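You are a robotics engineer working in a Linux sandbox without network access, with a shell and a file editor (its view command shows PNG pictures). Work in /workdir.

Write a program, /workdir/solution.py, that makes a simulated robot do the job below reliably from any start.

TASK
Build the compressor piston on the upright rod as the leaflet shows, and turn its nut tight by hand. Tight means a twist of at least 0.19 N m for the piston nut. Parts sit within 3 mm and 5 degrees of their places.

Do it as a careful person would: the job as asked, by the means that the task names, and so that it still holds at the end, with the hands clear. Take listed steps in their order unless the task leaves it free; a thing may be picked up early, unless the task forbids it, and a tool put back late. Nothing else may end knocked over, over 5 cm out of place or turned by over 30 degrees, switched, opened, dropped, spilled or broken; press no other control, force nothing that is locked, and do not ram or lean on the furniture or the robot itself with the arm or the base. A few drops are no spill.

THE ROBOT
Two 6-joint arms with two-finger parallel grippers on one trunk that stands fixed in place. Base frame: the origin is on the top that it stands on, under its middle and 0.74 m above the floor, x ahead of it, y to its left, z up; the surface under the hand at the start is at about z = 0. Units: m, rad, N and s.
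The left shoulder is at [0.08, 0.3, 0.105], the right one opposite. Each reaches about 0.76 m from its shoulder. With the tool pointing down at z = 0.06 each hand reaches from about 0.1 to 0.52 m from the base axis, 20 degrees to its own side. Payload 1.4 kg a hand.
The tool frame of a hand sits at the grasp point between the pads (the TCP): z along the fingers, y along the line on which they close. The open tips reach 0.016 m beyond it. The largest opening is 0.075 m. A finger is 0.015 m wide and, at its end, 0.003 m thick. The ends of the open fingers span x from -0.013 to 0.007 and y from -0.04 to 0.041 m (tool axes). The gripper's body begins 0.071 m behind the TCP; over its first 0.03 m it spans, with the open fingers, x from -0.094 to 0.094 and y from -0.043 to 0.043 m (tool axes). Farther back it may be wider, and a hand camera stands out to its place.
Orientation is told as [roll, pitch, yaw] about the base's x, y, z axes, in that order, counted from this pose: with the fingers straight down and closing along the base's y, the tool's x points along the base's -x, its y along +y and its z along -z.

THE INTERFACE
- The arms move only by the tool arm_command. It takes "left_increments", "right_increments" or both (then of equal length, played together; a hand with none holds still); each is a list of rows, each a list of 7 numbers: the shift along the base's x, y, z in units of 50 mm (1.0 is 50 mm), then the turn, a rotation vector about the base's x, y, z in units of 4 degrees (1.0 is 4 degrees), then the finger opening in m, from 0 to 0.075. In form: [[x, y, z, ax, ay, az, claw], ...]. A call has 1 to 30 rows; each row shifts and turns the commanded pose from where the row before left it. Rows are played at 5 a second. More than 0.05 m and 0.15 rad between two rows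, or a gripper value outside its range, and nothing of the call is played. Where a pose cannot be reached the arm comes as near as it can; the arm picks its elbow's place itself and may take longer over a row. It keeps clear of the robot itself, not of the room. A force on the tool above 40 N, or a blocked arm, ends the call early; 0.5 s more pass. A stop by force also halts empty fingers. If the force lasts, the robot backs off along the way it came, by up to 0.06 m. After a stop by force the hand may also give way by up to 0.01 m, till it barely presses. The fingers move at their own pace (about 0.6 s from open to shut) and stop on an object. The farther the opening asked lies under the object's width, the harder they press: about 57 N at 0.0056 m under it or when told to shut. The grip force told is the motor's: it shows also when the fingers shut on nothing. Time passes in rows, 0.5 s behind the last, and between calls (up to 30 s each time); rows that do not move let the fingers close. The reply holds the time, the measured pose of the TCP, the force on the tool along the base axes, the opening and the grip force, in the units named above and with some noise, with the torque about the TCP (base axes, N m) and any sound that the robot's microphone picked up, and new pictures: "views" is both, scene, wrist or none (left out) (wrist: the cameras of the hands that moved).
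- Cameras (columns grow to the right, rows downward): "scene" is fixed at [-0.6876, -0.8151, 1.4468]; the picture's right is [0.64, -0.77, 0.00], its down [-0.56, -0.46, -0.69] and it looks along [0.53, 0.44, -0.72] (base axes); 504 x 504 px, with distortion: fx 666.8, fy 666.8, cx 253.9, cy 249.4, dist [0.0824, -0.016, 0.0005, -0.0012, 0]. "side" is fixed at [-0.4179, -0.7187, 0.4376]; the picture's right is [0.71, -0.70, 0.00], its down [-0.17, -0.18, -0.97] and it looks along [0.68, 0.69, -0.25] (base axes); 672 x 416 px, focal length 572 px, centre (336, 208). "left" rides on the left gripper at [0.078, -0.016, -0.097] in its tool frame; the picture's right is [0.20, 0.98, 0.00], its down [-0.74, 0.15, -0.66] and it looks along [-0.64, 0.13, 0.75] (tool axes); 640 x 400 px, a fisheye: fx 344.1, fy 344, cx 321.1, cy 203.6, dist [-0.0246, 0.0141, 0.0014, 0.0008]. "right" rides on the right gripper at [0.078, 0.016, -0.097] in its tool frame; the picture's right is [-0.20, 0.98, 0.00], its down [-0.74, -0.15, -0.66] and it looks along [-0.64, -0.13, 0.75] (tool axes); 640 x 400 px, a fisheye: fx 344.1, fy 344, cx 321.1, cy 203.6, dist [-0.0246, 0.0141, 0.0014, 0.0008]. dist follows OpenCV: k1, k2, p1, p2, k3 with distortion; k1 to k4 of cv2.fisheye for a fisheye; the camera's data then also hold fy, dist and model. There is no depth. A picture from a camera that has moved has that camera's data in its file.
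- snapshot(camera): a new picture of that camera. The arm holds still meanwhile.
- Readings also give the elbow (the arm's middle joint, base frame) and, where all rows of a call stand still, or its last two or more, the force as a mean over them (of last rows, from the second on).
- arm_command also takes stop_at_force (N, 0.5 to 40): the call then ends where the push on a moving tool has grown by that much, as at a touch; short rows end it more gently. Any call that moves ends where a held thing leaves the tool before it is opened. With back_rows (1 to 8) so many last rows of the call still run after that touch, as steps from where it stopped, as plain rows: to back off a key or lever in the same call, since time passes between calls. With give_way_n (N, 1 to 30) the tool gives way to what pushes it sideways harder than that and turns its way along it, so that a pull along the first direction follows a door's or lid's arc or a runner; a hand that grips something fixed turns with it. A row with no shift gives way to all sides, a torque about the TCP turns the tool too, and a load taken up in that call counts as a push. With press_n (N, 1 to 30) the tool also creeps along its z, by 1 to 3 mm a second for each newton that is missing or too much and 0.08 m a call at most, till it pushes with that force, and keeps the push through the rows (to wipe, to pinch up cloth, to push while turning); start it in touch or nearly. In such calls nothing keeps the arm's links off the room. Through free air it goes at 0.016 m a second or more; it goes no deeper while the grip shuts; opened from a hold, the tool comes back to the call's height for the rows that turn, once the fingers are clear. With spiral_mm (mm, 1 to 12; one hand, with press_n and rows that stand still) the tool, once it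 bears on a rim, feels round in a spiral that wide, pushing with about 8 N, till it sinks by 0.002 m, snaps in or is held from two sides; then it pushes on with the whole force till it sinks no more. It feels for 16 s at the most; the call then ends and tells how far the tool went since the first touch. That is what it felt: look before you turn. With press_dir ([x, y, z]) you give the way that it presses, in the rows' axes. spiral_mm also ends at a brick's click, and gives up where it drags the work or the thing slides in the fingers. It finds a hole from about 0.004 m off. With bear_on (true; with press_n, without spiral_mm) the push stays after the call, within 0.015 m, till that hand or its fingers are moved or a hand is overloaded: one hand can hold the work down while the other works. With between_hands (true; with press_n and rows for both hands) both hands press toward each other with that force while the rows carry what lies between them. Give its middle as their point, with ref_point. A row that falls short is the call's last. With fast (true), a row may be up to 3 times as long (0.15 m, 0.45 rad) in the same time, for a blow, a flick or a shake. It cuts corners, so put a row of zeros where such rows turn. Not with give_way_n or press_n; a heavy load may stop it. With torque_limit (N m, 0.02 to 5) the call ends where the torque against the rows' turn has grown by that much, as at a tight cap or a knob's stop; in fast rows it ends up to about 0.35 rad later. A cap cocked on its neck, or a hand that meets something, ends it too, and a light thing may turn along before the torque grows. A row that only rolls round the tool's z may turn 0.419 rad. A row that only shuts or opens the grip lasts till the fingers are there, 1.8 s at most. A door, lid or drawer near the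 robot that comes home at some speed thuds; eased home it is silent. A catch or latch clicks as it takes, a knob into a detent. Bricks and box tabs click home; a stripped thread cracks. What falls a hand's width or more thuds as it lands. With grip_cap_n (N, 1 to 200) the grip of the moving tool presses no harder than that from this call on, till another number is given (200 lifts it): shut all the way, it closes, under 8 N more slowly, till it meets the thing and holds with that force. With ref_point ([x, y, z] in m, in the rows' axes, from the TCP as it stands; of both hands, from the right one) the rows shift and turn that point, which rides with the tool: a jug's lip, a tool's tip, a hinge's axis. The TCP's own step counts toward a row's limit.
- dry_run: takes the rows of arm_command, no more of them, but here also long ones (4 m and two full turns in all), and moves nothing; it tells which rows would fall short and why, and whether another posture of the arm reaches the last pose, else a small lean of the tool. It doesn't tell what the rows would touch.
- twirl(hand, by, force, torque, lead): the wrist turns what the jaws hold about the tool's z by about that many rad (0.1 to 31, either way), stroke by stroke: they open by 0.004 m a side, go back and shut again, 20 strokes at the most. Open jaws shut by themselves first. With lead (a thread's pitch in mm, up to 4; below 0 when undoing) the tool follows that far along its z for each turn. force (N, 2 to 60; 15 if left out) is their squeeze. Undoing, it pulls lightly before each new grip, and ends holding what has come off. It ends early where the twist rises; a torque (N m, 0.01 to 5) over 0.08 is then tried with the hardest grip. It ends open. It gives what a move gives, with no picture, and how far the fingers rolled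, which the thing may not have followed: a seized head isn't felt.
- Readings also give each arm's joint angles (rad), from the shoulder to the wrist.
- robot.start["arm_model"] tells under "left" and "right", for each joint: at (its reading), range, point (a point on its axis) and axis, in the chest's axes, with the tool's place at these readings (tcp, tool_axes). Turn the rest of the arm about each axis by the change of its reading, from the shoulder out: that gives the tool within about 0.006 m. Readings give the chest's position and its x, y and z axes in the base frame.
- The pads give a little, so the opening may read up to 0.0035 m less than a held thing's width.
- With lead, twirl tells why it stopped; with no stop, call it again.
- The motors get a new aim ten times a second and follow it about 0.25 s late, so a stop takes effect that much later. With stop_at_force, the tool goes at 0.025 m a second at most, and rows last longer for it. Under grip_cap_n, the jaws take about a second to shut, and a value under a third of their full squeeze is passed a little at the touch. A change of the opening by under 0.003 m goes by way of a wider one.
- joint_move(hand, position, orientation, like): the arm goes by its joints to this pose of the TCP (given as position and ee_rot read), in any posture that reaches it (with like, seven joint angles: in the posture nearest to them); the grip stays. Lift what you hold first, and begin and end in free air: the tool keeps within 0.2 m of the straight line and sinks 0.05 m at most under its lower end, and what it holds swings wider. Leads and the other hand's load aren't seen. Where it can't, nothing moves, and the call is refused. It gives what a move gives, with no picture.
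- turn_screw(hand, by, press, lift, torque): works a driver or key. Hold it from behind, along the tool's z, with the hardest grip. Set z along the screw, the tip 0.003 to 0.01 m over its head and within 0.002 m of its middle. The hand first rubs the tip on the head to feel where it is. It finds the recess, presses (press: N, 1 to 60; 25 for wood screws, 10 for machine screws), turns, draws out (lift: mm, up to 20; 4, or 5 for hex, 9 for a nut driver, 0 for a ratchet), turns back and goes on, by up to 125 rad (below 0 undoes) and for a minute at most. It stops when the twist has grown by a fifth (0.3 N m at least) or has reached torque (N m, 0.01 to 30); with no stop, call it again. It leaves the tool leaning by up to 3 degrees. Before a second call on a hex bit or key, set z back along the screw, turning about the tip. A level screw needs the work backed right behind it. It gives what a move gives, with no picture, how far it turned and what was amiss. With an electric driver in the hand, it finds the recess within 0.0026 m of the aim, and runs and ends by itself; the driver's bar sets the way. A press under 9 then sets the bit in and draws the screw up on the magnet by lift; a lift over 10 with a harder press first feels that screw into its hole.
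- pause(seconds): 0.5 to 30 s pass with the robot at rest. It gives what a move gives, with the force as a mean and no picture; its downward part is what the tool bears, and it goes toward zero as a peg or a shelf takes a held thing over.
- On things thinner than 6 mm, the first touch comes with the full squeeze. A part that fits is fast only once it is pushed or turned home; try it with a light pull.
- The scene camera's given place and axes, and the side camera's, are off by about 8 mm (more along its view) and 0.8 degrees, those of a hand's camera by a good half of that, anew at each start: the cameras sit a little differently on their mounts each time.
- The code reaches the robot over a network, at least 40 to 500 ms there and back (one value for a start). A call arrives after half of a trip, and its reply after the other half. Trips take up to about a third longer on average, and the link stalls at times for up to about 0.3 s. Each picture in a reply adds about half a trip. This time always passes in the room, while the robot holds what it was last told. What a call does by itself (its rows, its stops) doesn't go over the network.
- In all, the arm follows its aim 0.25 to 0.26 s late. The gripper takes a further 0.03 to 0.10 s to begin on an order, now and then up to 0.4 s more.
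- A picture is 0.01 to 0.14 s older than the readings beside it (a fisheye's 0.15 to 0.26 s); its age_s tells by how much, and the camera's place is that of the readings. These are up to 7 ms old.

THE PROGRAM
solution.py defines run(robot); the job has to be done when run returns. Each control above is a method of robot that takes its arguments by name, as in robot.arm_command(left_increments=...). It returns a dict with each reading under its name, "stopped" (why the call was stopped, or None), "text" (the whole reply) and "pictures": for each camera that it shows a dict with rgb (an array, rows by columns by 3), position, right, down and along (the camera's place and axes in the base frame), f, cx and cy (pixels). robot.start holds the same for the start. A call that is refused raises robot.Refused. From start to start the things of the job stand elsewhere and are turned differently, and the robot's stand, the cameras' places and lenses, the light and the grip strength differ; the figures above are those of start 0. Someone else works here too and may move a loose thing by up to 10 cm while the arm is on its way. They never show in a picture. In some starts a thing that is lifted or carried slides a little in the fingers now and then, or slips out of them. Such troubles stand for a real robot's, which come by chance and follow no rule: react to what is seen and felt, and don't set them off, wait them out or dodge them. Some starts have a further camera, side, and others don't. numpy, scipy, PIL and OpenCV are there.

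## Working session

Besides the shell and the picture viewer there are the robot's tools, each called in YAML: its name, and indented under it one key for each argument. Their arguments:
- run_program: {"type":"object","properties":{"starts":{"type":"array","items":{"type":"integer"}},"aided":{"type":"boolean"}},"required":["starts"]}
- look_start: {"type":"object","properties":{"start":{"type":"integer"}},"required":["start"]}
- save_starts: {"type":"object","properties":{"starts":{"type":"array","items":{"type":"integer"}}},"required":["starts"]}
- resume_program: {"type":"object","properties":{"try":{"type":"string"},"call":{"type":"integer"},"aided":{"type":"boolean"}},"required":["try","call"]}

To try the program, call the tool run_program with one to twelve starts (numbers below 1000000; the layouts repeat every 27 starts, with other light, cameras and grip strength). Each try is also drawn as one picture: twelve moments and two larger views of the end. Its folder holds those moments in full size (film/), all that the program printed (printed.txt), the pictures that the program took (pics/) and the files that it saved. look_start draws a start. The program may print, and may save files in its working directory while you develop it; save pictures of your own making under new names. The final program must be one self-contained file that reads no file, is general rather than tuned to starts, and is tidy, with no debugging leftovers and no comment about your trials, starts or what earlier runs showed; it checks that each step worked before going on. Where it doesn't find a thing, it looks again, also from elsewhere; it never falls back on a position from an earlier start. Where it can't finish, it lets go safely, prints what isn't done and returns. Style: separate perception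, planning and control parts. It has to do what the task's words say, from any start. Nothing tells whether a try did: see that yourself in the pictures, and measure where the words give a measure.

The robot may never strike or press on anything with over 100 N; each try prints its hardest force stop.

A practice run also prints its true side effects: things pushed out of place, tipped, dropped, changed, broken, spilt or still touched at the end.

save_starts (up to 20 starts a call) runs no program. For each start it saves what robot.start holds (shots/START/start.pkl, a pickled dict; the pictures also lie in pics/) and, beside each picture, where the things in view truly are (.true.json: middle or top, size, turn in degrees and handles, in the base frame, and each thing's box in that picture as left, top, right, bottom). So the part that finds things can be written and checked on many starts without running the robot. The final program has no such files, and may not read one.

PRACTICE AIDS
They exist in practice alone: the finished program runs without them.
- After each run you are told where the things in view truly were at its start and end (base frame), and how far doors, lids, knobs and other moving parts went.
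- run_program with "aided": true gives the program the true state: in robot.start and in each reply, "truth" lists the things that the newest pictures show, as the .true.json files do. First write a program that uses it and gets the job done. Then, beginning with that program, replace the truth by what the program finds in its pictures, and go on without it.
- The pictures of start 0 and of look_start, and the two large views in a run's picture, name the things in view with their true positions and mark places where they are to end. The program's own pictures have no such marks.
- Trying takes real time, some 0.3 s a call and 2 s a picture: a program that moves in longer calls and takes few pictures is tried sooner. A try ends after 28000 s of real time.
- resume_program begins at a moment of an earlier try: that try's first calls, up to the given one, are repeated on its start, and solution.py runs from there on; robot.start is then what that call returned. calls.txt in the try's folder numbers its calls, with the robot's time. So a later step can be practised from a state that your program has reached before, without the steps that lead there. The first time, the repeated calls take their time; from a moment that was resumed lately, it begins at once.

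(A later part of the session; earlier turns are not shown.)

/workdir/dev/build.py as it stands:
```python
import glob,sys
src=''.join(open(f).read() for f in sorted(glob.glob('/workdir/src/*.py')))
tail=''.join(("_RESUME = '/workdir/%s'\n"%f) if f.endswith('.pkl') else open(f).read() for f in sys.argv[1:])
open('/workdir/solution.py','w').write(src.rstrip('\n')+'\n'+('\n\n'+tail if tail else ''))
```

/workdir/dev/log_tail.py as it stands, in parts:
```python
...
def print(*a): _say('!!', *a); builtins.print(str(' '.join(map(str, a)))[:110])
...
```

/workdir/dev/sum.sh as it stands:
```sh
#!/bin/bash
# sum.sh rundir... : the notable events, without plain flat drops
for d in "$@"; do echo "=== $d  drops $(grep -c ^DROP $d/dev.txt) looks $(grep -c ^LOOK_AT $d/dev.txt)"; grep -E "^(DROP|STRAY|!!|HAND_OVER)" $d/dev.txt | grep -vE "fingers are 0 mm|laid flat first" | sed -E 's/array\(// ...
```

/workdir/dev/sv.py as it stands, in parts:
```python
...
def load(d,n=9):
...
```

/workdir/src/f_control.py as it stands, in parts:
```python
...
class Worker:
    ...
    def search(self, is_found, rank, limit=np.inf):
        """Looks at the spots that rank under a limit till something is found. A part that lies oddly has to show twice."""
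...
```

```bash
cd /workdir && export OMP_NUM_THREADS=1 && for d in runs/022_start*; do echo "$d: $(awk '/^TIGHTEN/{f=1; s=""} f&&/twist/{s=s" "$2"@"$4} END{print s}' $d/dev.txt | cut -c1-170) tightens $(grep -c ^TIGHTEN $d/dev.txt)"; done; python - <<'E'
import pickle,glob,re,collections
for d in sorted(glob.glob('runs/022_start*')):
    L=pickle.load(open(d+'/log.pkl','rb'))
    s=[(i,l[:80]) for i,r in enumerate(L) for l in r.get('text','').splitlines() if re.search('sound|thud|crack|click|heard',l)]
    import numpy as np
    print(d,s[:5],'maxF %.0f'%max(np.linalg.norm(r[k+'_force']) for r in L for k in('left','right')))
E
for s in 2 45 46 31 43; do grep -E -B4 -A12 "no longer" runs/022_start$s/dev.txt | grep -E "PICK|NEW|GONE|no longer" | cut -c1-150; echo; done; grep -B22 -A3 "out of reach" runs/022_start44/dev.txt | cut -c1-260 | head -60
```

```text
runs/022_start14:  0.18@-23.9 0.14@-26.1 0.16@-28.0 0.19@-30.5 0.21@-32.5 0.25@-34.2 0.35@-35.6 0.31@-36.5 0.33@-37.4 0.33@-38.4 0.34@-39.5 0.32@-40.2 0.27@-40.9 0.40@-42.5 0.38@-42.9 tightens 1
runs/022_start2:  0.12@-0.1 0.11@-2.8 0.15@-5.4 0.16@-7.5 0.18@-9.8 0.23@-11.9 0.23@-13.7 0.19@-15.4 0.21@-17.7 0.28@-19.5 0.31@-20.7 0.74@-21.9 0.31@-22.2 0.33@-23.4 0.33@-24.5 0.34@-25. tightens 1
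runs/022_start27:  0.16@88.3 0.19@86.3 0.24@84.6 0.23@83.2 0.29@81.4 0.34@80.1 0.32@79.2 0.35@78.3 0.34@77.8 0.40@76.7 0.32@75.9 0.34@75.4 0.40@74.8 0.41@74.1 tightens 1
runs/022_start30:  0.13@-30.4 0.15@-32.9 0.26@-35.5 0.24@-37.4 0.31@-39.3 0.32@-40.8 0.35@-41.6 0.39@-42.9 0.39@-43.5 0.39@-44.5 0.35@-45.1 0.45@-45.8 0.42@-46.4 tightens 1
runs/022_start31:  0.11@-23.4 0.13@-26.2 0.23@-28.2 0.21@-30.1 0.25@-31.8 0.23@-33.4 0.27@-35.0 0.37@-36.3 0.26@-36.7 0.23@-38.0 0.39@-39.5 0.42@-40.5 tightens 1
runs/022_start32:  0.22@-28.4 0.14@-29.9 0.17@-32.6 0.14@-34.7 0.23@-36.8 0.20@-39.0 0.18@-40.8 0.22@-42.5 0.22@-44.6 0.20@-46.3 0.27@-48.2 0.29@-49.7 0.31@-50.8 0.32@-51.9 0.28@-52.8 0.32 tightens 1
runs/022_start33:  0.04@93.0 0.18@90.2 0.19@88.0 0.19@86.3 0.20@84.4 0.27@82.6 0.30@81.1 0.29@80.0 0.34@78.9 0.31@78.1 0.31@77.0 0.45@76.1 0.41@75.4 tightens 1
runs/022_start35:  0.11@83.6 0.17@80.4 0.19@77.9 0.26@75.5 0.28@73.4 0.27@71.4 0.36@69.7 0.36@68.2 0.41@67.4 0.44@66.1 0.41@65.6 0.42@64.8 0.42@64.2 0.53@63.3 0.56@62.6 tightens 1
runs/022_start43:  0.14@80.8 0.31@78.1 0.23@76.6 0.25@74.4 0.32@71.9 0.33@70.5 0.36@68.9 0.40@67.3 0.44@66.4 0.42@65.8 0.48@64.8 0.43@64.2 0.50@63.4 0.56@62.5 tightens 1
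runs/022_start44:  0.15@82.5 0.14@80.5 0.17@78.2 0.18@75.9 0.23@73.7 0.17@72.2 0.23@70.0 0.32@68.0 0.24@67.1 0.24@65.5 0.27@64.1 0.32@62.9 0.28@61.7 0.31@60.5 0.33@59.4 0.34@58.4 0.34@57.5 tightens 1
runs/022_start45:  0.13@-26.3 0.12@-28.5 0.20@-31.1 0.21@-32.8 0.18@-35.1 0.24@-36.9 0.25@-38.0 0.33@-39.8 0.27@-40.5 0.34@-41.9 0.35@-43.0 0.37@-43.8 0.34@-44.2 0.40@-44.9 0.31@-45.4 0.41 tightens 1
runs/022_start46:  0.13@50.4 0.19@47.8 0.17@45.8 0.20@44.1 0.19@42.0 0.23@39.9 0.26@38.1 0.24@36.6 0.26@35.1 0.28@34.0 0.32@32.5 0.27@31.5 0.28@30.2 0.30@29.0 0.33@27.9 0.31@26.8 0.32@26.0 tightens 1
runs/022_start14 [] maxF 7
runs/022_start2 [] maxF 7
runs/022_start27 [] maxF 7
runs/022_start30 [(135, 'heard: thud')] maxF 7
runs/022_start31 [] maxF 7
runs/022_start32 [] maxF 7
runs/022_start33 [] maxF 7
runs/022_start35 [] maxF 7
runs/022_start43 [] maxF 10
runs/022_start44 [] maxF 8
runs/022_start45 [(231, 'heard: thud')] maxF 8
runs/022_start46 [] maxF 7
   view found 1  shift [-0.3 -0.  -0.2] NEW breaker ring [592.8 363.2] GONE breaker ring [517.2 372. ]
!! breaker ring: it is no longer where it was
PICK breaker ring left at [592.8 363.2   0. ] tilt 0 w 52 lean 0.54 yaw -0.88 score -0.7

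   view found 2  shift [ 0.9  0.1 -0.7] NEW breaker ring [176.9 166.9] GONE breaker ring [126.3 188.2]
!! breaker ring: it is no longer where it was
PICK breaker ring right at [176.9 166.9   0. ] tilt 0 w 52 lean 0.46 yaw 1.33 score -0.4

   view found 3 fix shift [-0.1 -0.1  0.3] GONE sealing ring [214.7 -16.8]
!! sealing ring: it is no longer where it was

!! tall carrier: it is no longer where it was
   view found 4 fix shift [-0.9 -1.5 -2.6] NEW tall carrier [276.8 238.9]

   view found 3  shift [0.8 0.  0.4] GONE sealing ring [ 203.3 -217.5]
!! sealing ring: it is no longer where it was
   view found 2 fix shift [ 0.8  0.  -0.2] NEW sealing ring [ 177.  -138.2]
PICK sealing ring left at [ 177.  -138.2    0. ] tilt 0 w 52 lean 0.78 yaw -1.31 score -0.6

  #151 t314 r F[1 1 0] Tz0.00 w38.7 lag[ -2  -2  -3 -11   7   3] part[  0.5  -0.1 168.5] tilt[ 0.1 -0.4]  
  #152 t314 r F[1 1 1] Tz-0.01 w38.7 lag[ -1  -2  -3 -12  10   1] part[  0.6  -0.3 161. ] tilt[ 0.2 -0.3]  
  #153 t315 r F[1 0 2] Tz0.01 w38.7 lag[ -2  -2  -3 -12  10   1] part[  0.4  -0.2 153. ] tilt[ 0.2 -0.3]  
  #154 t316 r F[1 0 1] Tz-0.03 w38.7 lag[ -2  -3  -1 -10   5   0] part[  0.1  -1.4 147.5] tilt[-0.1 -0.4]  
  #155 t317 r F[1 0 0] Tz0.00 w38.7 lag[ -2  -2  -4 -14  12   1] part[ -0.2  -0.8 129.1] tilt[ 0.3 -0.1]  
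  #156 t318 r F[ 1  0 -1] Tz0.01 w38.7 lag[ -2  -2  -4 -15  12   3] part[ -0.2  -0.7 110.5] tilt[ 0.3 -0.1]  
  #157 t320 r F[0 1 5] Tz0.01 w38.7 lag[-2 -2  4 -6  1  1] part[ -0.1  -0.6 101. ] tilt[-0.3 -0.6]  
  #158 t320 r F[0 0 4] Tz-0.03 w38.7 lag[-2 -2  4 -6  1  1] part[ -0.1  -0.6 101. ] tilt[-0.3 -0.6]  
LET_GO 
  #159 t321 r F[0 0 0] Tz0.00 w75.1 lag[ -2  -2   2 -11   6   1]  
  #160 t323 r F[0 0 0] Tz0.01 w75.1 lag[  0   0  -4 -11   6   3]  
   aloft r sup 0.84 seen 0.92 moved [1.1 0.3 0.7] [-1.9 -2.1]
   aloft l sup 0.80 seen 0.94 moved [ 0.3 -0.   0.1] [1.  3.1]
   #161 TRI [-0.  -0.1 99.2] [-1.1 -0.3] moved [-0.  -0.1 -0.1] chi [22.9  3.2  6.9  6.7] TRUE [335.  -50.   86.3] tilt 0
INSTALL sealing ring after call 161
SEARCH 
PICK sealing ring left at [ 123.5 -173.5    0. ] tilt 0 w 52 lean 0.54 yaw -1.44 score -0.4
  #162 t332 r F[ 0  2 -2] Tz0.00 w75.1 lag[-2  0  1  4  1  4]  
  #163 t335 l F[-1  0  1] Tz-0.01 w71.0 lag[ 1  3  1  4 -5  8]  
  #164 t335 l F[0 2 0] Tz0.02 w71.0 lag[ 1  3  1  4 -5  8] pic 
   view found 3 fix shift [ 0.6 -0.  -0.6]
  #165 t339 l F[0 2 0] Tz-0.04 w71.0 lag[ 0  4  4  7 -1  1]  
  #166 t340 l F[-1  1  2] Tz0.01 w71.0 lag[0 0 0 0 0 0]  left hand out of reach, approached as far as the arm can: row 1 (row 1: the arm would meet the robot's body; short by 0.009 m and 0.0 rad)
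!! sealing ring: the left arm's move ended early: left hand out of reach, approached as far as the arm can: row 1 (row 1: the arm would meet the robot's body; short by 0.009 m and 0.0 rad)
EMPTY_HANDS 
SEARCH 
SEARCH 
```

```bash
cd /workdir && python dev/build.py dev/log_tail.py dev/exp_inject.py
```

```text
(no output)
```

run_program:
  starts: [3,4,5,8,10,13,16,17,18,19]
  aided: true

```text
start 3: the program ran to its end; ended at 1547 s after 670 calls; force stops 0; side effects: none; picture: runs/023_start3/film.png
truly, at the start (base frame, m): tall carrier middle [0.418, 0.278, 0.01], turned -89.0 degrees; rider band middle [0.522, -0.074, 0.007], turned 97.0 degrees; short carrier middle [0.224, 0.062, 0.007], turned -53.0 degrees; sealing ring middle [0.289, -0.129, 0.004], turned -100.0 degrees; short carrier middle [0.499, 0.216, 0.007], turned 46.0 degrees; sealing ring middle [0.167, 0.145, 0.004], turned 5.0 degrees; short carrier middle [0.426, -0.055, 0.007], turned 156.0 degrees; breaker ring middle [0.455, 0.024, 0.004], turned -84.0 degrees; tall carrier middle [0.495, 0.122, 0.01], turned 18.0 degrees; rider band middle [0.373, -0.234, 0.007], turned -131.0 degrees; end plate middle [0.309, 0.306, 0.005], turned 174.0 degrees; piston nut middle [0.474, -0.142, 0.007], turned 5.0 degrees; leaflet middle [0.672, 0.004, 0.133], turned -91.0 degrees
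truly, at the end (base frame, m): tall carrier middle [0.335, 0.0, 0.136], turned -138.0 degrees; rider band middle [0.335, 0.0, 0.079], turned 118.0 degrees; short carrier middle [0.335, 0.0, 0.106], turned -60.0 degrees; sealing ring middle [0.335, -0.001, 0.109], turned -90.0 degrees; short carrier middle [0.335, 0.0, 0.093], turned 6.0 degrees; sealing ring middle [0.335, 0.0, 0.095], turned -26.0 degrees; short carrier middle [0.335, 0.0, 0.119], turned -35.0 degrees; breaker ring middle [0.335, -0.001, 0.122], turned -80.0 degrees; tall carrier middle [0.335, 0.0, 0.076], turned -10.0 degrees; rider band middle [0.335, 0.0, 0.139], turned -5.0 degrees; end plate middle [0.335, 0.0, 0.151], turned 125.0 degrees; piston nut middle [0.335, 0.0, 0.162], turned -142.0 degrees
built 11 sim 1547 real 2728 cpu 514 calls 671

start 4: the program ran to its end; ended at 1710 s after 694 calls; force stops 0; side effects: none; picture: runs/023_start4/film.png
truly, at the start (base frame, m): tall carrier middle [0.248, 0.015, 0.01], turned 95.0 degrees; rider band middle [0.477, 0.07, 0.007], turned -151.0 degrees; short carrier middle [0.161, -0.005, 0.007], turned 91.0 degrees; sealing ring middle [0.207, 0.182, 0.004], turned 66.0 degrees; short carrier middle [0.455, 0.206, 0.007], turned 169.0 degrees; sealing ring middle [0.182, -0.084, 0.004], turned 167.0 degrees; short carrier middle [0.337, -0.129, 0.007], turned -81.0 degrees; breaker ring middle [0.464, -0.043, 0.004], turned -117.0 degrees; tall carrier middle [0.347, 0.231, 0.01], turned -147.0 degrees; rider band middle [0.432, 0.333, 0.007], turned 114.0 degrees; end plate middle [0.538, 0.385, 0.005], turned 59.0 degrees; piston nut middle [0.401, -0.251, 0.007], turned 136.0 degrees; leaflet middle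 [0.661, -0.024, 0.133], turned -87.0 degrees
truly, at the end (base frame, m): tall carrier middle [0.335, 0.05, 0.136], turned 118.0 degrees; rider band middle [0.335, 0.049, 0.139], turned 174.0 degrees; short carrier middle [0.335, 0.05, 0.093], turned 120.0 degrees; sealing ring middle [0.336, 0.05, 0.095], turned 43.0 degrees; short carrier middle [0.335, 0.05, 0.106], turned 136.0 degrees; sealing ring middle [0.335, 0.049, 0.109], turned -165.0 degrees; short carrier middle [0.335, 0.05, 0.119], turned 157.0 degrees; breaker ring middle [0.334, 0.05, 0.122], turned -169.0 degrees; tall carrier middle [0.335, 0.05, 0.076], turned -179.0 degrees; rider band middle [0.336, 0.05, 0.079], turned 64.0 degrees; end plate middle [0.335, 0.05, 0.151], turned 83.0 degrees; piston nut middle [0.335, 0.05, 0.162], turned -137.0 degrees
built 11 sim 1710 real 2835 cpu 524 calls 695

start 5: the program ran to its end; ended at 1584 s after 626 calls; force stops 0; side effects: none; picture: runs/023_start5/film.png
truly, at the start (base frame, m): tall carrier middle [0.254, -0.103, 0.01], turned -39.0 degrees; rider band middle [0.137, -0.105, 0.007], turned -26.0 degrees; short carrier middle [0.437, 0.111, 0.007], turned -125.0 degrees; sealing ring middle [0.22, 0.092, 0.004], turned 165.0 degrees; short carrier middle [0.489, -0.133, 0.007], turned -164.0 degrees; sealing ring middle [0.244, -0.329, 0.004], turned -135.0 degrees; short carrier middle [0.377, -0.146, 0.007], turned 43.0 degrees; breaker ring middle [0.096, 0.007, 0.004], turned -31.0 degrees; tall carrier middle [0.408, -0.347, 0.01], turned 72.0 degrees; rider band middle [0.483, -0.01, 0.007], turned 175.0 degrees; end plate middle [0.304, 0.202, 0.005], turned -106.0 degrees; piston nut middle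 [0.453, -0.254, 0.007], turned -118.0 degrees; leaflet middle [0.671, 0.011, 0.133], turned -93.0 degrees
truly, at the end (base frame, m): tall carrier middle [0.335, 0.0, 0.076], turned -1.0 degrees; rider band middle [0.335, 0.0, 0.139], turned -6.0 degrees; short carrier middle [0.335, 0.0, 0.093], turned -151.0 degrees; sealing ring middle [0.336, 0.0, 0.095], turned 141.0 degrees; short carrier middle [0.335, 0.0, 0.119], turned -121.0 degrees; sealing ring middle [0.336, 0.0, 0.108], turned -77.0 degrees; short carrier middle [0.335, 0.0, 0.106], turned 45.0 degrees; breaker ring middle [0.336, 0.0, 0.122], turned 67.0 degrees; tall carrier middle [0.335, 0.0, 0.136], turned 121.0 degrees; rider band middle [0.335, 0.001, 0.079], turned 174.0 degrees; end plate middle [0.335, 0.0, 0.151], turned -11.0 degrees; piston nut middle [0.335, 0.0, 0.162], turned -114.0 degrees
built 11 sim 1583 real 2609 cpu 469 calls 627

start 8: the program ran to its end; ended at 2136 s after 782 calls; force stops 0; side effects: none; picture: runs/023_start8/film.png
truly, at the start (base frame, m): tall carrier middle [0.475, 0.111, 0.01], turned -113.0 degrees; rider band middle [0.355, -0.212, 0.007], turned 77.0 degrees; short carrier middle [0.256, -0.184, 0.007], turned -150.0 degrees; sealing ring middle [0.282, 0.194, 0.004], turned -100.0 degrees; short carrier middle [0.441, 0.225, 0.007], turned -165.0 degrees; sealing ring middle [0.397, -0.316, 0.004], turned 165.0 degrees; short carrier middle [0.437, -0.216, 0.007], turned 86.0 degrees; breaker ring middle [0.218, 0.281, 0.004], turned 97.0 degrees; tall carrier middle [0.441, 0.001, 0.01], turned 149.0 degrees; rider band middle [0.243, 0.038, 0.007], turned 89.0 degrees; end plate middle [0.162, -0.007, 0.005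], turned -55.0 degrees; piston nut middle [0.242, -0.049, 0.007], turned -150.0 degrees; leaflet middle [0.645, -0.02, 0.133], turned -95.0 degrees
truly, at the end (base frame, m): tall carrier middle [0.335, -0.05, 0.136], turned -88.0 degrees; rider band middle [0.335, -0.05, 0.139], turned 153.0 degrees; short carrier middle [0.335, -0.05, 0.119], turned 150.0 degrees; sealing ring middle [0.336, -0.05, 0.095], turned -125.0 degrees; short carrier middle [0.335, -0.05, 0.093], turned 152.0 degrees; sealing ring middle [0.335, -0.05, 0.109], turned 101.0 degrees; short carrier middle [0.335, -0.05, 0.106], turned 114.0 degrees; breaker ring middle [0.335, -0.05, 0.122], turned 62.0 degrees; tall carrier middle [0.335, -0.05, 0.076], turned 131.0 degrees; rider band middle [0.336, -0.05, 0.079], turned 56.0 degrees; end plate middle [0.335, -0.05, 0.151], turned -29.0 degrees; piston nut middle [0.335, -0.05, 0.162], turned 132.0 degrees
built 11 sim 2136 real 3501 cpu 816 calls 783

start 10: the program ran to its end; ended at 219 s after 90 calls; force stops 0; side effects: none; picture: runs/023_start10/film.png
truly, at the start (base frame, m): tall carrier middle [0.314, 0.12, 0.01], turned 121.0 degrees; rider band middle [0.567, -0.252, 0.007], turned 150.0 degrees; short carrier middle [0.461, -0.019, 0.007], turned 81.0 degrees; sealing ring middle [0.261, 0.33, 0.004], turned -140.0 degrees; short carrier middle [0.438, -0.134, 0.007], turned 154.0 degrees; sealing ring middle [0.32, -0.157, 0.004], turned -161.0 degrees; short carrier middle [0.364, -0.264, 0.007], turned 75.0 degrees; breaker ring middle [0.15, 0.133, 0.004], turned 131.0 degrees; tall carrier middle [0.225, -0.148, 0.01], turned -164.0 degrees; rider band middle [0.446, 0.065, 0.007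], turned 94.0 degrees; end plate middle [0.159, 0.039, 0.005], turned 85.0 degrees; piston nut middle [0.324, -0.09, 0.007], turned -156.0 degrees; leaflet middle [0.641, 0.017, 0.133], turned -91.0 degrees
truly, at the end (base frame, m): tall carrier middle [0.314, 0.12, 0.01], turned 121.0 degrees; rider band middle [0.567, -0.252, 0.007], turned 150.0 degrees; short carrier middle [0.461, -0.019, 0.007], turned 81.0 degrees; sealing ring middle [0.261, 0.33, 0.004], turned -140.0 degrees; short carrier middle [0.438, -0.134, 0.007], turned 154.0 degrees; sealing ring middle [0.32, -0.157, 0.004], turned -161.0 degrees; short carrier middle [0.365, -0.266, 0.007], turned 75.0 degrees; breaker ring middle [0.15, 0.133, 0.004], turned 131.0 degrees; tall carrier middle [0.335, 0.0, 0.076], turned -104.0 degrees; rider band middle [0.446, 0.065, 0.007], turned 94.0 degrees; end plate middle [0.159, 0.039, 0.005], turned 85.0 degrees; piston nut middle [0.324, -0.09, 0.007], turned -156.0 degrees
Not done, as the tall carrier could not be mounted. Still to be mounted or tightened: tall carrier, rider band
built 0 sim 219 real 617 cpu 116 calls 91

start 13: the program ran to its end; ended at 2682 s after 721 calls; force stops 0; side effects: stack carrier on the floor; picture: runs/023_start13/film.png
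truly, at the start (base frame, m): tall carrier middle [0.35, 0.077, 0.01], turned -34.0 degrees; rider band middle [0.44, -0.15, 0.007], turned -174.0 degrees; short carrier middle [0.215, -0.169, 0.007], turned -117.0 degrees; sealing ring middle [0.293, 0.156, 0.004], turned 1.0 degrees; short carrier middle [0.185, 0.156, 0.007], turned -108.0 degrees; sealing ring middle [0.369, -0.26, 0.004], turned -93.0 degrees; short carrier middle [0.372, -0.369, 0.007], turned 171.0 degrees; breaker ring middle [0.522, -0.02, 0.004], turned -66.0 degrees; tall carrier middle [0.423, -0.012, 0.01], turned 61.0 degrees; rider band middle [0.463, 0.078, 0.007], turned -71.0 degrees; end plate middle [0.249, 0.057, 0.005], turned -76.0 degrees; piston nut middle [0.523, -0.191, 0.007], turned -21.0 degrees; leaflet middle [0.674, -0.026, 0.133], turned -90.0 degrees
truly, at the end (base frame, m): tall carrier middle [0.335, -0.05, 0.076], turned -43.0 degrees; rider band middle [0.335, -0.049, 0.079], turned -153.0 degrees; short carrier middle [0.335, -0.05, 0.093], turned 47.0 degrees; sealing ring middle [0.335, -0.05, 0.109], turned -19.0 degrees; short carrier middle [0.335, -0.05, 0.106], turned -142.0 degrees; sealing ring middle [0.335, -0.051, 0.095], turned -86.0 degrees; short carrier middle [0.335, -0.05, 0.12], turned -116.0 degrees; breaker ring middle [0.335, -0.05, 0.122], turned -31.0 degrees; tall carrier middle [0.102, 0.485, -0.718], turned 148.0 degrees; rider band middle [0.463, 0.078, 0.007], turned -71.0 degrees; end plate middle [0.249, 0.057, 0.005], turned -76.0 degrees; piston nut middle [0.523, -0.191, 0.007], turned -21.0 degrees
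Not done, as time cap. Still to be mounted or tightened: tall carrier, rider band, end plate, piston nut
built 8 sim 2682 real 3824 cpu 1001 calls 722

start 16: the program ran to its end; ended at 1356 s after 610 calls; force stops 0; side effects: none; picture: runs/023_start16/film.png
truly, at the start (base frame, m): tall carrier middle [0.263, 0.133, 0.01], turned 166.0 degrees; rider band middle [0.418, -0.385, 0.007], turned -98.0 degrees; short carrier middle [0.223, -0.008, 0.007], turned -148.0 degrees; sealing ring middle [0.389, 0.14, 0.004], turned 91.0 degrees; short carrier middle [0.314, -0.17, 0.007], turned 28.0 degrees; sealing ring middle [0.209, -0.218, 0.004], turned 65.0 degrees; short carrier middle [0.392, -0.219, 0.007], turned 1.0 degrees; breaker ring middle [0.443, 0.238, 0.004], turned -165.0 degrees; tall carrier middle [0.312, -0.388, 0.01], turned 177.0 degrees; rider band middle [0.476, -0.021, 0.007], turned -48.0 degrees; end plate middle [0.333, 0.237, 0.005], turned -112.0 degrees; piston nut middle [0.406, -0.311, 0.007], turned 124.0 degrees; leaflet middle [0.666, -0.091, 0.133], turned -92.0 degrees
truly, at the end (base frame, m): tall carrier middle [0.335, -0.05, 0.136], turned 76.0 degrees; rider band middle [0.335, -0.051, 0.079], turned -40.0 degrees; short carrier middle [0.335, -0.05, 0.093], turned -137.0 degrees; sealing ring middle [0.336, -0.05, 0.109], turned 100.0 degrees; short carrier middle [0.335, -0.05, 0.106], turned 42.0 degrees; sealing ring middle [0.335, -0.051, 0.095], turned 85.0 degrees; short carrier middle [0.335, -0.05, 0.119], turned 33.0 degrees; breaker ring middle [0.335, -0.05, 0.122], turned -84.0 degrees; tall carrier middle [0.335, -0.05, 0.076], turned -121.0 degrees; rider band middle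 [0.336, -0.05, 0.139], turned -55.0 degrees; end plate middle [0.335, -0.05, 0.151], turned -155.0 degrees; piston nut middle [0.335, -0.05, 0.162], turned 132.0 degrees
built 11 sim 1356 real 2310 cpu 427 calls 611

start 17: the program ran to its end; ended at 1821 s after 773 calls; force stops 0; side effects: none; picture: runs/023_start17/film.png
truly, at the start (base frame, m): tall carrier middle [0.194, 0.133, 0.01], turned -33.0 degrees; rider band middle [0.212, -0.028, 0.007], turned -136.0 degrees; short carrier middle [0.323, 0.093, 0.007], turned 90.0 degrees; sealing ring middle [0.253, 0.3, 0.004], turned -163.0 degrees; short carrier middle [0.474, -0.057, 0.007], turned 134.0 degrees; sealing ring middle [0.131, -0.173, 0.004], turned 8.0 degrees; short carrier middle [0.3, -0.353, 0.007], turned 150.0 degrees; breaker ring middle [0.398, 0.277, 0.004], turned -158.0 degrees; tall carrier middle [0.354, -0.238, 0.01], turned -13.0 degrees; rider band middle [0.433, 0.079, 0.007], turned 32.0 degrees; end plate middle [0.517, 0.095, 0.005], turned -72.0 degrees; piston nut middle [0.541, -0.323, 0.007], turned 114.0 degrees; leaflet middle [0.68, -0.091, 0.133], turned -88.0 degrees
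truly, at the end (base frame, m): tall carrier middle [0.335, -0.05, 0.076], turned -70.0 degrees; rider band middle [0.335, -0.051, 0.079], turned -127.0 degrees; short carrier middle [0.335, -0.05, 0.093], turned 43.0 degrees; sealing ring middle [0.335, -0.051, 0.108], turned 160.0 degrees; short carrier middle [0.335, -0.05, 0.119], turned 77.0 degrees; sealing ring middle [0.335, -0.05, 0.095], turned 43.0 degrees; short carrier middle [0.335, -0.05, 0.106], turned -162.0 degrees; breaker ring middle [0.335, -0.05, 0.122], turned 144.0 degrees; tall carrier middle [0.335, -0.05, 0.136], turned 3.0 degrees; rider band middle [0.335, -0.05, 0.139], turned 30.0 degrees; end plate middle [0.335, -0.05, 0.151], turned -62.0 degrees; piston nut middle [0.335, -0.05, 0.162], turned 13.0 degrees
built 11 sim 1821 real 3252 cpu 666 calls 774

start 18: the program ran to its end; ended at 1961 s after 815 calls; force stops 0; side effects: stack carrier was dropped, not set down; stack plate was dropped, not set down; stack ring was dropped, not set down; picture: runs/023_start18/film.png
truly, at the start (base frame, m): tall carrier middle [0.497, 0.084, 0.01], turned 149.0 degrees; rider band middle [0.356, -0.115, 0.007], turned -47.0 degrees; short carrier middle [0.284, 0.119, 0.007], turned -106.0 degrees; sealing ring middle [0.274, -0.143, 0.004], turned 8.0 degrees; short carrier middle [0.445, 0.235, 0.007], turned -47.0 degrees; sealing ring middle [0.48, -0.243, 0.004], turned -20.0 degrees; short carrier middle [0.409, -0.335, 0.007], turned -61.0 degrees; breaker ring middle [0.134, 0.186, 0.004], turned -56.0 degrees; tall carrier middle [0.242, -0.298, 0.01], turned -139.0 degrees; rider band middle [0.243, 0.256, 0.007], turned 123.0 degrees; end plate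 middle [0.16, -0.02, 0.005], turned 108.0 degrees; piston nut middle [0.447, -0.114, 0.007], turned -127.0 degrees; leaflet middle [0.672, -0.044, 0.133], turned -88.0 degrees
truly, at the end (base frame, m): tall carrier middle [0.335, 0.0, 0.076], turned 123.0 degrees; rider band middle [0.335, -0.001, 0.139], turned 136.0 degrees; short carrier middle [0.335, 0.0, 0.106], turned -124.0 degrees; sealing ring middle [0.335, 0.001, 0.095], turned 17.0 degrees; short carrier middle [0.335, 0.0, 0.093], turned -93.0 degrees; sealing ring middle [0.335, 0.001, 0.108], turned 94.0 degrees; short carrier middle [0.335, 0.0, 0.119], turned -17.0 degrees; breaker ring middle [0.335, 0.001, 0.122], turned 61.0 degrees; tall carrier middle [0.335, 0.0, 0.136], turned 137.0 degrees; rider band middle [0.336, 0.0, 0.079], turned 93.0 degrees; end plate middle [0.335, 0.0, 0.151], turned -110.0 degrees; piston nut middle [0.335, 0.0, 0.162], turned 178.0 degrees
built 11 sim 1961 real 3444 cpu 708 calls 816

start 19: the program ran to its end; ended at 2459 s after 634 calls; force stops 0; side effects: none; picture: runs/023_start19/film.png
truly, at the start (base frame, m): tall carrier middle [0.282, -0.198, 0.01], turned -179.0 degrees; rider band middle [0.206, -0.125, 0.007], turned -17.0 degrees; short carrier middle [0.47, -0.017, 0.007], turned 155.0 degrees; sealing ring middle [0.221, -0.02, 0.004], turned -148.0 degrees; short carrier middle [0.423, 0.112, 0.007], turned -105.0 degrees; sealing ring middle [0.388, -0.362, 0.004], turned 0.0 degrees; short carrier middle [0.275, -0.338, 0.007], turned -120.0 degrees; breaker ring middle [0.453, -0.125, 0.004], turned -86.0 degrees; tall carrier middle [0.459, -0.21, 0.01], turned -6.0 degrees; rider band middle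 [0.384, 0.239, 0.007], turned 145.0 degrees; end plate middle [0.176, 0.081, 0.005], turned 128.0 degrees; piston nut middle [0.157, -0.034, 0.007], turned -92.0 degrees; leaflet middle [0.652, -0.023, 0.133], turned -90.0 degrees
truly, at the end (base frame, m): tall carrier middle [0.335, -0.05, 0.136], turned 76.0 degrees; rider band middle [0.335, -0.05, 0.139], turned 6.0 degrees; short carrier middle [0.335, -0.05, 0.093], turned -1.0 degrees; sealing ring middle [0.335, -0.05, 0.095], turned -155.0 degrees; short carrier middle [0.335, -0.05, 0.106], turned 98.0 degrees; sealing ring middle [0.336, -0.05, 0.109], turned 54.0 degrees; short carrier middle [0.335, -0.05, 0.12], turned -44.0 degrees; breaker ring middle [0.335, -0.049, 0.122], turned -67.0 degrees; tall carrier middle [0.335, -0.05, 0.076], turned 24.0 degrees; rider band middle [0.336, -0.05, 0.079], turned 128.0 degrees; end plate middle [0.335, -0.05, 0.151], turned -77.0 degrees; piston nut middle [0.124, -0.192, 0.012], turned -59.0 degrees
Not done, as time cap. Still to be mounted or tightened: piston nut
built 11 sim 2459 real 3820 cpu 1191 calls 635
```

```bash
cd /workdir; W=150 dev/sum.sh runs/023_start{10,19,18,13}; tail -60 runs/023_start10/dev.txt | head -50 | cut -c1-170
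```

```text
=== runs/023_start10  drops 1 looks 2
STRAY tall carrier [ 172.6 -407.7 11.1] rel [-159.2 -404.4 21.1] tilt 179
HAND_OVER 
!! tall carrier: the left arm's move ended early: stopped in row 9 (left hand: the held thing left the tool; the commanded pose is now the measured on
!! tall carrier: the left arm's move ended early: something holds the hand back
   x6
!! tall carrier: the left arm's move ended early: left hand out of reach, approached as far as the arm can: row 2 (row 2: joint 4 at its end (1 is at 
!! tall carrier: the left arm's move ended early: left hand out of reach, approached as far as the arm can: row 1 (row 1: joint 4 at its end (1 is at 
   x5
!! Not done, as the tall carrier could not be mounted. Still to be mounted or tightened: tall carrier, rider band, short carrier, sealing ring, short 
!! the left arm's move ended early: left hand out of reach, approached as far as the arm can: row 1 (row 1: joint 4 at its end (1 is at the shoulder; 
=== runs/023_start19  drops 6 looks 70
STRAY tall carrier [ 88.6 196.4 8.5] rel [-241. 242.5 -1.5] tilt 2
STRAY short carrier [524.4 2.6 9.1] rel [194.9 48. 15.8] tilt 179
HAND_OVER 
STRAY short carrier [516.4 250.9 6. ] rel [186.6 296.6 12.6] tilt 179
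HAND_OVER 
!! tall carrier: the right arm's move ended early: right hand out of reach, approached as far as the arm can: row 1 (row 1: the arm would meet the rob
   x3
!! tall carrier: the right arm's move ended early: right hand out of reach, approached as far as the arm can: row 2 (row 2: the arm would meet the rob
!! tall carrier: the right arm's move ended early: right hand out of reach, approached as far as the arm can: row 1 (row 1: the arm would meet the rob
DROP rider band 10/9 stack 9 ([335., -50., 139.], [ 5.6, -3.7, 139. ], 0
STRAY rider band [328.1 -45.9 140.3] rel [ -1.2 0.4 133.3] tilt 0
STRAY end plate [633.2 62.6 18.4] rel [302.9 108.8 13.9] tilt 11
STRAY end plate [620.5 48.7 20.4] rel [290.1 94.3 16.1] tilt 15
STRAY end plate [321.8 -7.8 27.3] rel [-7.4 35.4 24.2] tilt 46
DROP piston nut 10/10 stack 11 ([ 124., -192., 12.], [-206.5, -143.9, 12. ], 90
STRAY piston nut [545.1 13.1 12.8] rel [211.7 59.7 7.7] tilt 39
!! piston nut: there is no way to take it as it seems to lie
STRAY piston nut [330.9 -64.2 166.4] rel [ -4.8 -18.7 166.3] tilt 89
STRAY piston nut [541.7 3.5 13.5] rel [208.4 50.3 8.4] tilt 38
STRAY piston nut [326.5 -67.7 161. ] rel [ -2.8 -21.2 154.5] tilt 0
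STRAY piston nut [545.2 11.3 11.7] rel [212.1 58. 6.5] tilt 36
STRAY piston nut [545.6 16.3 10.9] rel [213.1 63. 5.3] tilt 30
STRAY piston nut [532.3 18.9 23. ] rel [198.8 65.4 18. ] tilt 40
STRAY piston nut [310.5 -47. 161.6] rel [-18.9 -0.8 155.1] tilt 3
STRAY piston nut [540.4 14.1 16. ] rel [207.1 60.8 10.9] tilt 39
!! piston nut: there is no room for the fingers after all
!! piston nut: it is no longer where it was
STRAY piston nut [550.5 -3.7 14.2] rel [216.1 42.8 10.3] tilt 53
!! piston nut: there is no way to take it as it seems to lie
STRAY piston nut [541.2 3.6 15.3] rel [207.5 50.4 10.5] tilt 43
STRAY piston nut [543.2 33.7 22.8] rel [208.9 80.1 18.8] tilt 52
!! piston nut: it is no longer where it was
STRAY piston nut [549.6 15.5 8.8] rel [216.2 62. 3.9] tilt 40
STRAY piston nut [325.7 -72.3 161. ] rel [ -3.7 -25.8 154.5] tilt 1
STRAY piston nut [544.8 9.9 11.6] rel [211.7 56.7 6.4] tilt 37
!! piston nut: there is no way to take it as it seems to lie
STRAY piston nut [ 616.5 -195.5 12.7] rel [ 284.3 -154.7 11.6] tilt 80
STRAY piston nut [540.1 14.6 17.3] rel [206.6 61.1 12.4] tilt 40
STRAY piston nut [532.4 7.5 21.6] rel [198.8 53.8 16.9] tilt 43
STRAY piston nut [543.8 -3.7 19.1] rel [209.5 42.7 15. ] tilt 51
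!! piston nut: it is no longer where it was
!! Not done, as time cap. Still to be mounted or tightened: piston nut
=== runs/023_start18  drops 9 looks 34
DROP tall carrier 7/12 stack 0 ([ 343., -112., 19.], [ 8.5, -118.6, 19. ], 24
STRAY tall carrier [ 342.2 -104.8 20. ] rel [ 14.8 -110.4 10.9] tilt 24
DROP sealing ring 5/7 stack 3 ([281., -49., 12.], [-51.6, -55. , 12. ], 19
STRAY sealing ring [278.9 -43.7 11.6] rel [-51.3 -50.4 7.8] tilt 19
DROP short carrier 6/7 stack 4 ([283., 65., 15.], [-46.8, 59. , 15. ], 152
STRAY short carrier [276.5 71.8 16.1] rel [-56.7 67.1 21.9] tilt 151
HAND_OVER 
DROP breaker ring 9/12 stack 7 ([293., 71., 11.], [-36.5, 64.6, 11. ], 163
STRAY breaker ring [287. 77.8 11.1] rel [-43.8 69.4 7.2] tilt 18
STRAY tall carrier [279.3 -75.1 10.4] rel [-51.9 -82.4 20.4] tilt 179
HAND_OVER 
STRAY rider band [ 427.4 -279.1 6.5] rel [ 96.3 -286.5 -0.5] tilt 0
!! piston nut: it does not sit in its place
STRAY piston nut [332.3 8.7 170.8] rel [ 1. 1.5 164.3] tilt 2
=== runs/023_start13  drops 3 looks 149
STRAY short carrier [ 296.3 -162.9 5.8] rel [ -38.5 -105.2 12.4] tilt 178
HAND_OVER 
!! short carrier: it is no longer where it was
DROP sealing ring 13/12 stack 5 ([335., -50., 109.], [ 0.2, 7.1, 109. ], 0
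STRAY sealing ring [334.3 -56.3 109.4] rel [ -0.6 1. 105.4] tilt 1
DROP tall carrier 7/8 stack 8 ([ 703., 471., -712.], [ 356.7, 536.5, -712. ], 89
!! Not done, as time cap. Still to be mounted or tightened: tall carrier, rider band, end plate, piston nut
EMPTY_HANDS 
SET_DOWN 
  #77 t198 l F[-1  1  3] Tz-0.01 w10.7 lag[ 0  0 -2  5  7  0] part[ -5.5   5.6 152.9] tilt[ 14.7 -16.2]  something holds the hand back
!! tall carrier: the left arm's move ended early: something holds the hand back
EMPTY_HANDS 
SET_DOWN 
  #79 t200 l F[ 2 -1  2] Tz0.07 w10.7 lag[ 0  0 -2  2  4  1] part[ -6.8   7.3 154.1] tilt[ 18.3 -20.1]  something holds the hand back
!! tall carrier: the left arm's move ended early: something holds the hand back
EMPTY_HANDS 
SET_DOWN 
  #81 t203 l F[0 0 0] Tz0.02 w10.7 lag[ 0  0 -2  4  6  1] part[ -8.    9.4 155.2] tilt[ 22.1 -24.2]  something holds the hand back
!! tall carrier: the left arm's move ended early: something holds the hand back
EMPTY_HANDS 
SET_DOWN 
  #82 t204 l F[ 2 -1 -4] Tz-0.09 w10.7 lag[0 0 0 0 0 0] part[ -8.3   9.7 156. ] tilt[ 22.9 -25.1]  left hand out of reach, approached as far as the arm can: row 2 (row 2:
!! tall carrier: the left arm's move ended early: left hand out of reach, approached as far as the arm can: row 2 (row 2: joint 4 at its end (1 is at the shoulder); short
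EMPTY_HANDS 
SET_DOWN 
  #83 t205 l F[-1  2 -8] Tz0.02 w10.7 lag[0 0 0 0 0 0] part[ -8.7   9.3 155.8] tilt[ 22.9 -25.1]  left hand out of reach, approached as far as the arm can: row 1 (row 1: 
!! tall carrier: the left arm's move ended early: left hand out of reach, approached as far as the arm can: row 1 (row 1: joint 4 at its end (1 is at the shoulder); short
EMPTY_HANDS 
SET_DOWN 
  #84 t206 l F[ 1  0 -7] Tz0.00 w10.7 lag[0 0 0 0 0 0] part[ -8.5   9.5 156.1] tilt[ 22.9 -25.1]  left hand out of reach, approached as far as the arm can: row 1 (row 1: 
!! tall carrier: the left arm's move ended early: left hand out of reach, approached as far as the arm can: row 1 (row 1: joint 4 at its end (1 is at the shoulder); short
EMPTY_HANDS 
SET_DOWN 
  #85 t207 l F[ 3 -1 -5] Tz-0.04 w10.7 lag[0 0 0 0 0 0] part[ -8.5   9.6 156.2] tilt[ 22.8 -25. ]  left hand out of reach, approached as far as the arm can: row 1 (row 1:
!! tall carrier: the left arm's move ended early: left hand out of reach, approached as far as the arm can: row 1 (row 1: joint 4 at its end (1 is at the shoulder); short
EMPTY_HANDS 
SET_DOWN 
  #86 t208 l F[ 2 -1 -8] Tz0.01 w10.7 lag[0 0 0 0 0 0] part[ -8.4   9.6 156.2] tilt[ 22.8 -25. ]  left hand out of reach, approached as far as the arm can: row 1 (row 1: 
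!! tall carrier: the left arm's move ended early: left hand out of reach, approached as far as the arm can: row 1 (row 1: joint 4 at its end (1 is at the shoulder); short
EMPTY_HANDS 
SET_DOWN 
  #87 t209 l F[ 1 -1 -7] Tz-0.01 w10.7 lag[0 0 0 0 0 0] part[ -8.4   9.7 156.3] tilt[ 22.8 -25. ]  left hand out of reach, approached as far as the arm can: row 1 (row 1:
!! tall carrier: the left arm's move ended early: left hand out of reach, approached as far as the arm can: row 1 (row 1: joint 4 at its end (1 is at the shoulder); short
Traceback (most recent call last):
  File "solution.py", line 2473, in g
    try: f(*a)
         ~^^^^
  File "solution.py", line 2074, in build
    self.assemble()
    ~~~~~~~~~~~~~^^
  File "solution.py", line 2078, in assemble
    self.install(kind)
    ~~~~~~~~~~~~^^^^^^
  File "solution.py", line 2454, in g
    _say(name.upper(), say(*a, **k)); return f(*a, **k)
                                             ~^^^^^^^^^
  File "solution.py", line 2095, in install
```

```bash
cd /workdir && W=130 dev/sum.sh runs/023_start{3,4,5,8,16,17}
```

```text
=== runs/023_start3  drops 8 looks 24
STRAY sealing ring [ 315.2 -110.4 4.2] rel [ -22.5 -114.9 0.2] tilt 0
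DROP short carrier 8/7 stack 4 ([335., 0., 106.], [ -2.7, -4.2, 106. ], 0
STRAY short carrier [337.4 4.3 105.9] rel [-0.2 -0.1 99.3] tilt 1
STRAY short carrier [425. 81.7 9.8] rel [87.6 77.5 16.5] tilt 180
HAND_OVER 
DROP breaker ring 11/10 stack 7 ([330., 9., 125.], [ -7.2, 4.5, 125. ], 28
STRAY breaker ring [331.4 17.3 127.1] rel [ -4.5 10.1 123.4] tilt 21
STRAY rider band [ 482.1 -218. 6.9] rel [ 145.3 -224. -0.1] tilt 1
=== runs/023_start4  drops 8 looks 18
DROP sealing ring 10/10 stack 5 ([331., 55., 113.], [ 8.6, -0.6, 113. ], 17
STRAY sealing ring [317.3 61.5 115.7] rel [ -4.6 5.3 111.8] tilt 14
DROP breaker ring 5/9 stack 7 ([407., -12., 10.], [ 83.3, -69.3, 10. ], 15
STRAY breaker ring [395.7 -5.7 9.7] rel [ 72.1 -61.5 5.8] tilt 14
DROP rider band 10/10 stack 9 ([341., 46., 148.], [ 17.9, -10.1, 148. ], 25
STRAY rider band [328.4 51.6 148.1] rel [ 3. -2.6 141.7] tilt 25
=== runs/023_start5  drops 6 looks 20
STRAY tall carrier [ 215.5 -175. 9.4] rel [-112.2 -173.1 -0.6] tilt 3
DROP rider band 13/12 stack 9 ([335., 0., 139.], [ 7.1, 1.1, 139. ], 0
STRAY rider band [326.2 -2.3 140.8] rel [ -1.8 -1.2 133.8] tilt 0
DROP end plate 8/11 stack 10 ([398., 72., 11.], [70.2, 72.9, 11. ], 163
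STRAY end plate [389.7 71.4 12. ] rel [60.9 71.5 7.7] tilt 16
!! end plate: the left arm's move ended early: stopped in row 1 (left hand: the held thing left the tool; the commanded pose is no
DROP piston nut 14/13 stack 11 ([ 500., -254., 12.], [ 171.9, -253.1, 12. ], 90
STRAY piston nut [ 488. -251.8 17.4] rel [ 154.3 -253.8 16.2] tilt 79
!! piston nut: it is no longer where it was
STRAY piston nut [ 490.7 -254.4 14.3] rel [ 168.4 -250.5 14.3] tilt 90
=== runs/023_start8  drops 10 looks 38
STRAY tall carrier [226.4 24.1 6. ] rel [-102.4 78.5 16. ] tilt 177
STRAY tall carrier [229.4 18.8 12.6] rel [-99.6 73.8 22.6] tilt 179
HAND_OVER 
STRAY rider band [ 315.7 -220.5 7.7] rel [ -13.5 -165.3 0.7] tilt 1
DROP sealing ring 7/7 stack 5 ([338., -40., 112.], [ 8.7, 14.9, 112. ], 152
STRAY sealing ring [331.7 -42.2 110.2] rel [ 1.9 10.8 106.7] tilt 29
STRAY breaker ring [327.2 88.7 4.6] rel [ -1.9 143.4 0.6] tilt 1
DROP rider band 8/8 stack 9 ([329., -58., 148.], [ -0.2, -3.3, 148. ], 28
STRAY rider band [321.9 -61.4 149. ] rel [ -5.4 -4.1 142.8] tilt 27
!! rider band: the right arm's move ended early: stopped in row 1 (right hand: the held thing left the tool; the commanded pose is
DROP end plate 7/12 stack 10 ([359., 2., 17.], [29.1, 57. , 17. ], 0
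STRAY end plate [522.6 -40.7 25.8] rel [190.4 14.3 22.4] tilt 40
!! end plate: it is no longer where it was
STRAY end plate [510.7 -67.7 31.8] rel [178.5 -12.7 28.4] tilt 41
STRAY end plate [354.5 -2.9 16.7] rel [25.2 51.7 12.2] tilt 1
=== runs/023_start16  drops 7 looks 15
DROP short carrier 8/7 stack 2 ([335., -50., 93.], [ 6.3, 0.5, 93. ], 0
STRAY short carrier [328.1 -51.1 93.9] rel [-0.4 -0.3 87.2] tilt 3
DROP short carrier 7/10 stack 4 ([ 371., -119., 16.], [ 42.3, -69.4, 16. ], 22
STRAY short carrier [ 367.2 -118.1 12.1] rel [ 38.4 -66. 5.9] tilt 22
!! breaker ring: the right arm's move ended early: stopped in row 8 (right hand: the held thing left the tool; the commanded pose 
!! end plate: the left arm's move ended early: stopped in row 9 (left hand: the held thing left the tool; the commanded pose is no
=== runs/023_start17  drops 7 looks 31
DROP tall carrier 6/9 stack 0 ([ 294., -105., 22.], [-33.4, -53.7, 22. ], 0
STRAY tall carrier [ 286.2 -106.3 22.2] rel [-41.7 -54.4 12.2] tilt 2
DROP short carrier 6/8 stack 2 ([296., 25., 14.], [-32.1, 76.1, 14. ], 19
STRAY short carrier [289.8 23.5 13.3] rel [-37.8 73. 6.9] tilt 17
DROP sealing ring 11/10 stack 5 ([335., -50., 109.], [ 7.5, 1.1, 109. ], 0
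STRAY sealing ring [328.3 -51.1 107.9] rel [ 0.7 0.1 103.9] tilt 0
STRAY short carrier [ 550.4 -162.8 9.7] rel [ 222.5 -111.5 16.4] tilt 174
HAND_OVER 
!! short carrier: the left arm can't reach the pose that is needed
!! short carrier: it is no longer where it was
STRAY short carrier [ 422. -298.2 7.8] rel [ 94.8 -246.7 14.4] tilt 179
HAND_OVER 
DROP end plate 12/12 stack 10 ([350., -9., 32.], [22.7, 42.6, 32. ], 43
STRAY end plate [ 564.3 -161.6 20.1] rel [ 234.3 -110.1 16.8] tilt 42
!! end plate: it is no longer where it was
STRAY end plate [ 552.6 -145.9 25.6] rel [223.1 -94.6 21.9] tilt 33
STRAY end plate [342.3 -10.6 32. ] rel [15.3 38. 28.7] tilt 43
DROP piston nut 10/14 stack 11 ([ 437., -105., 12.], [110.2, -52.8, 12. ], 90
STRAY piston nut [ 428.1 -107.8 12.9] rel [107.4 -56.6 12.8] tilt 89
!! piston nut: it is no longer where it was
STRAY piston nut [ 428.2 -106.9 13.6] rel [ 94.4 -55.1 13.5] tilt 90
!! piston nut: there is no clear way for the left arm
```

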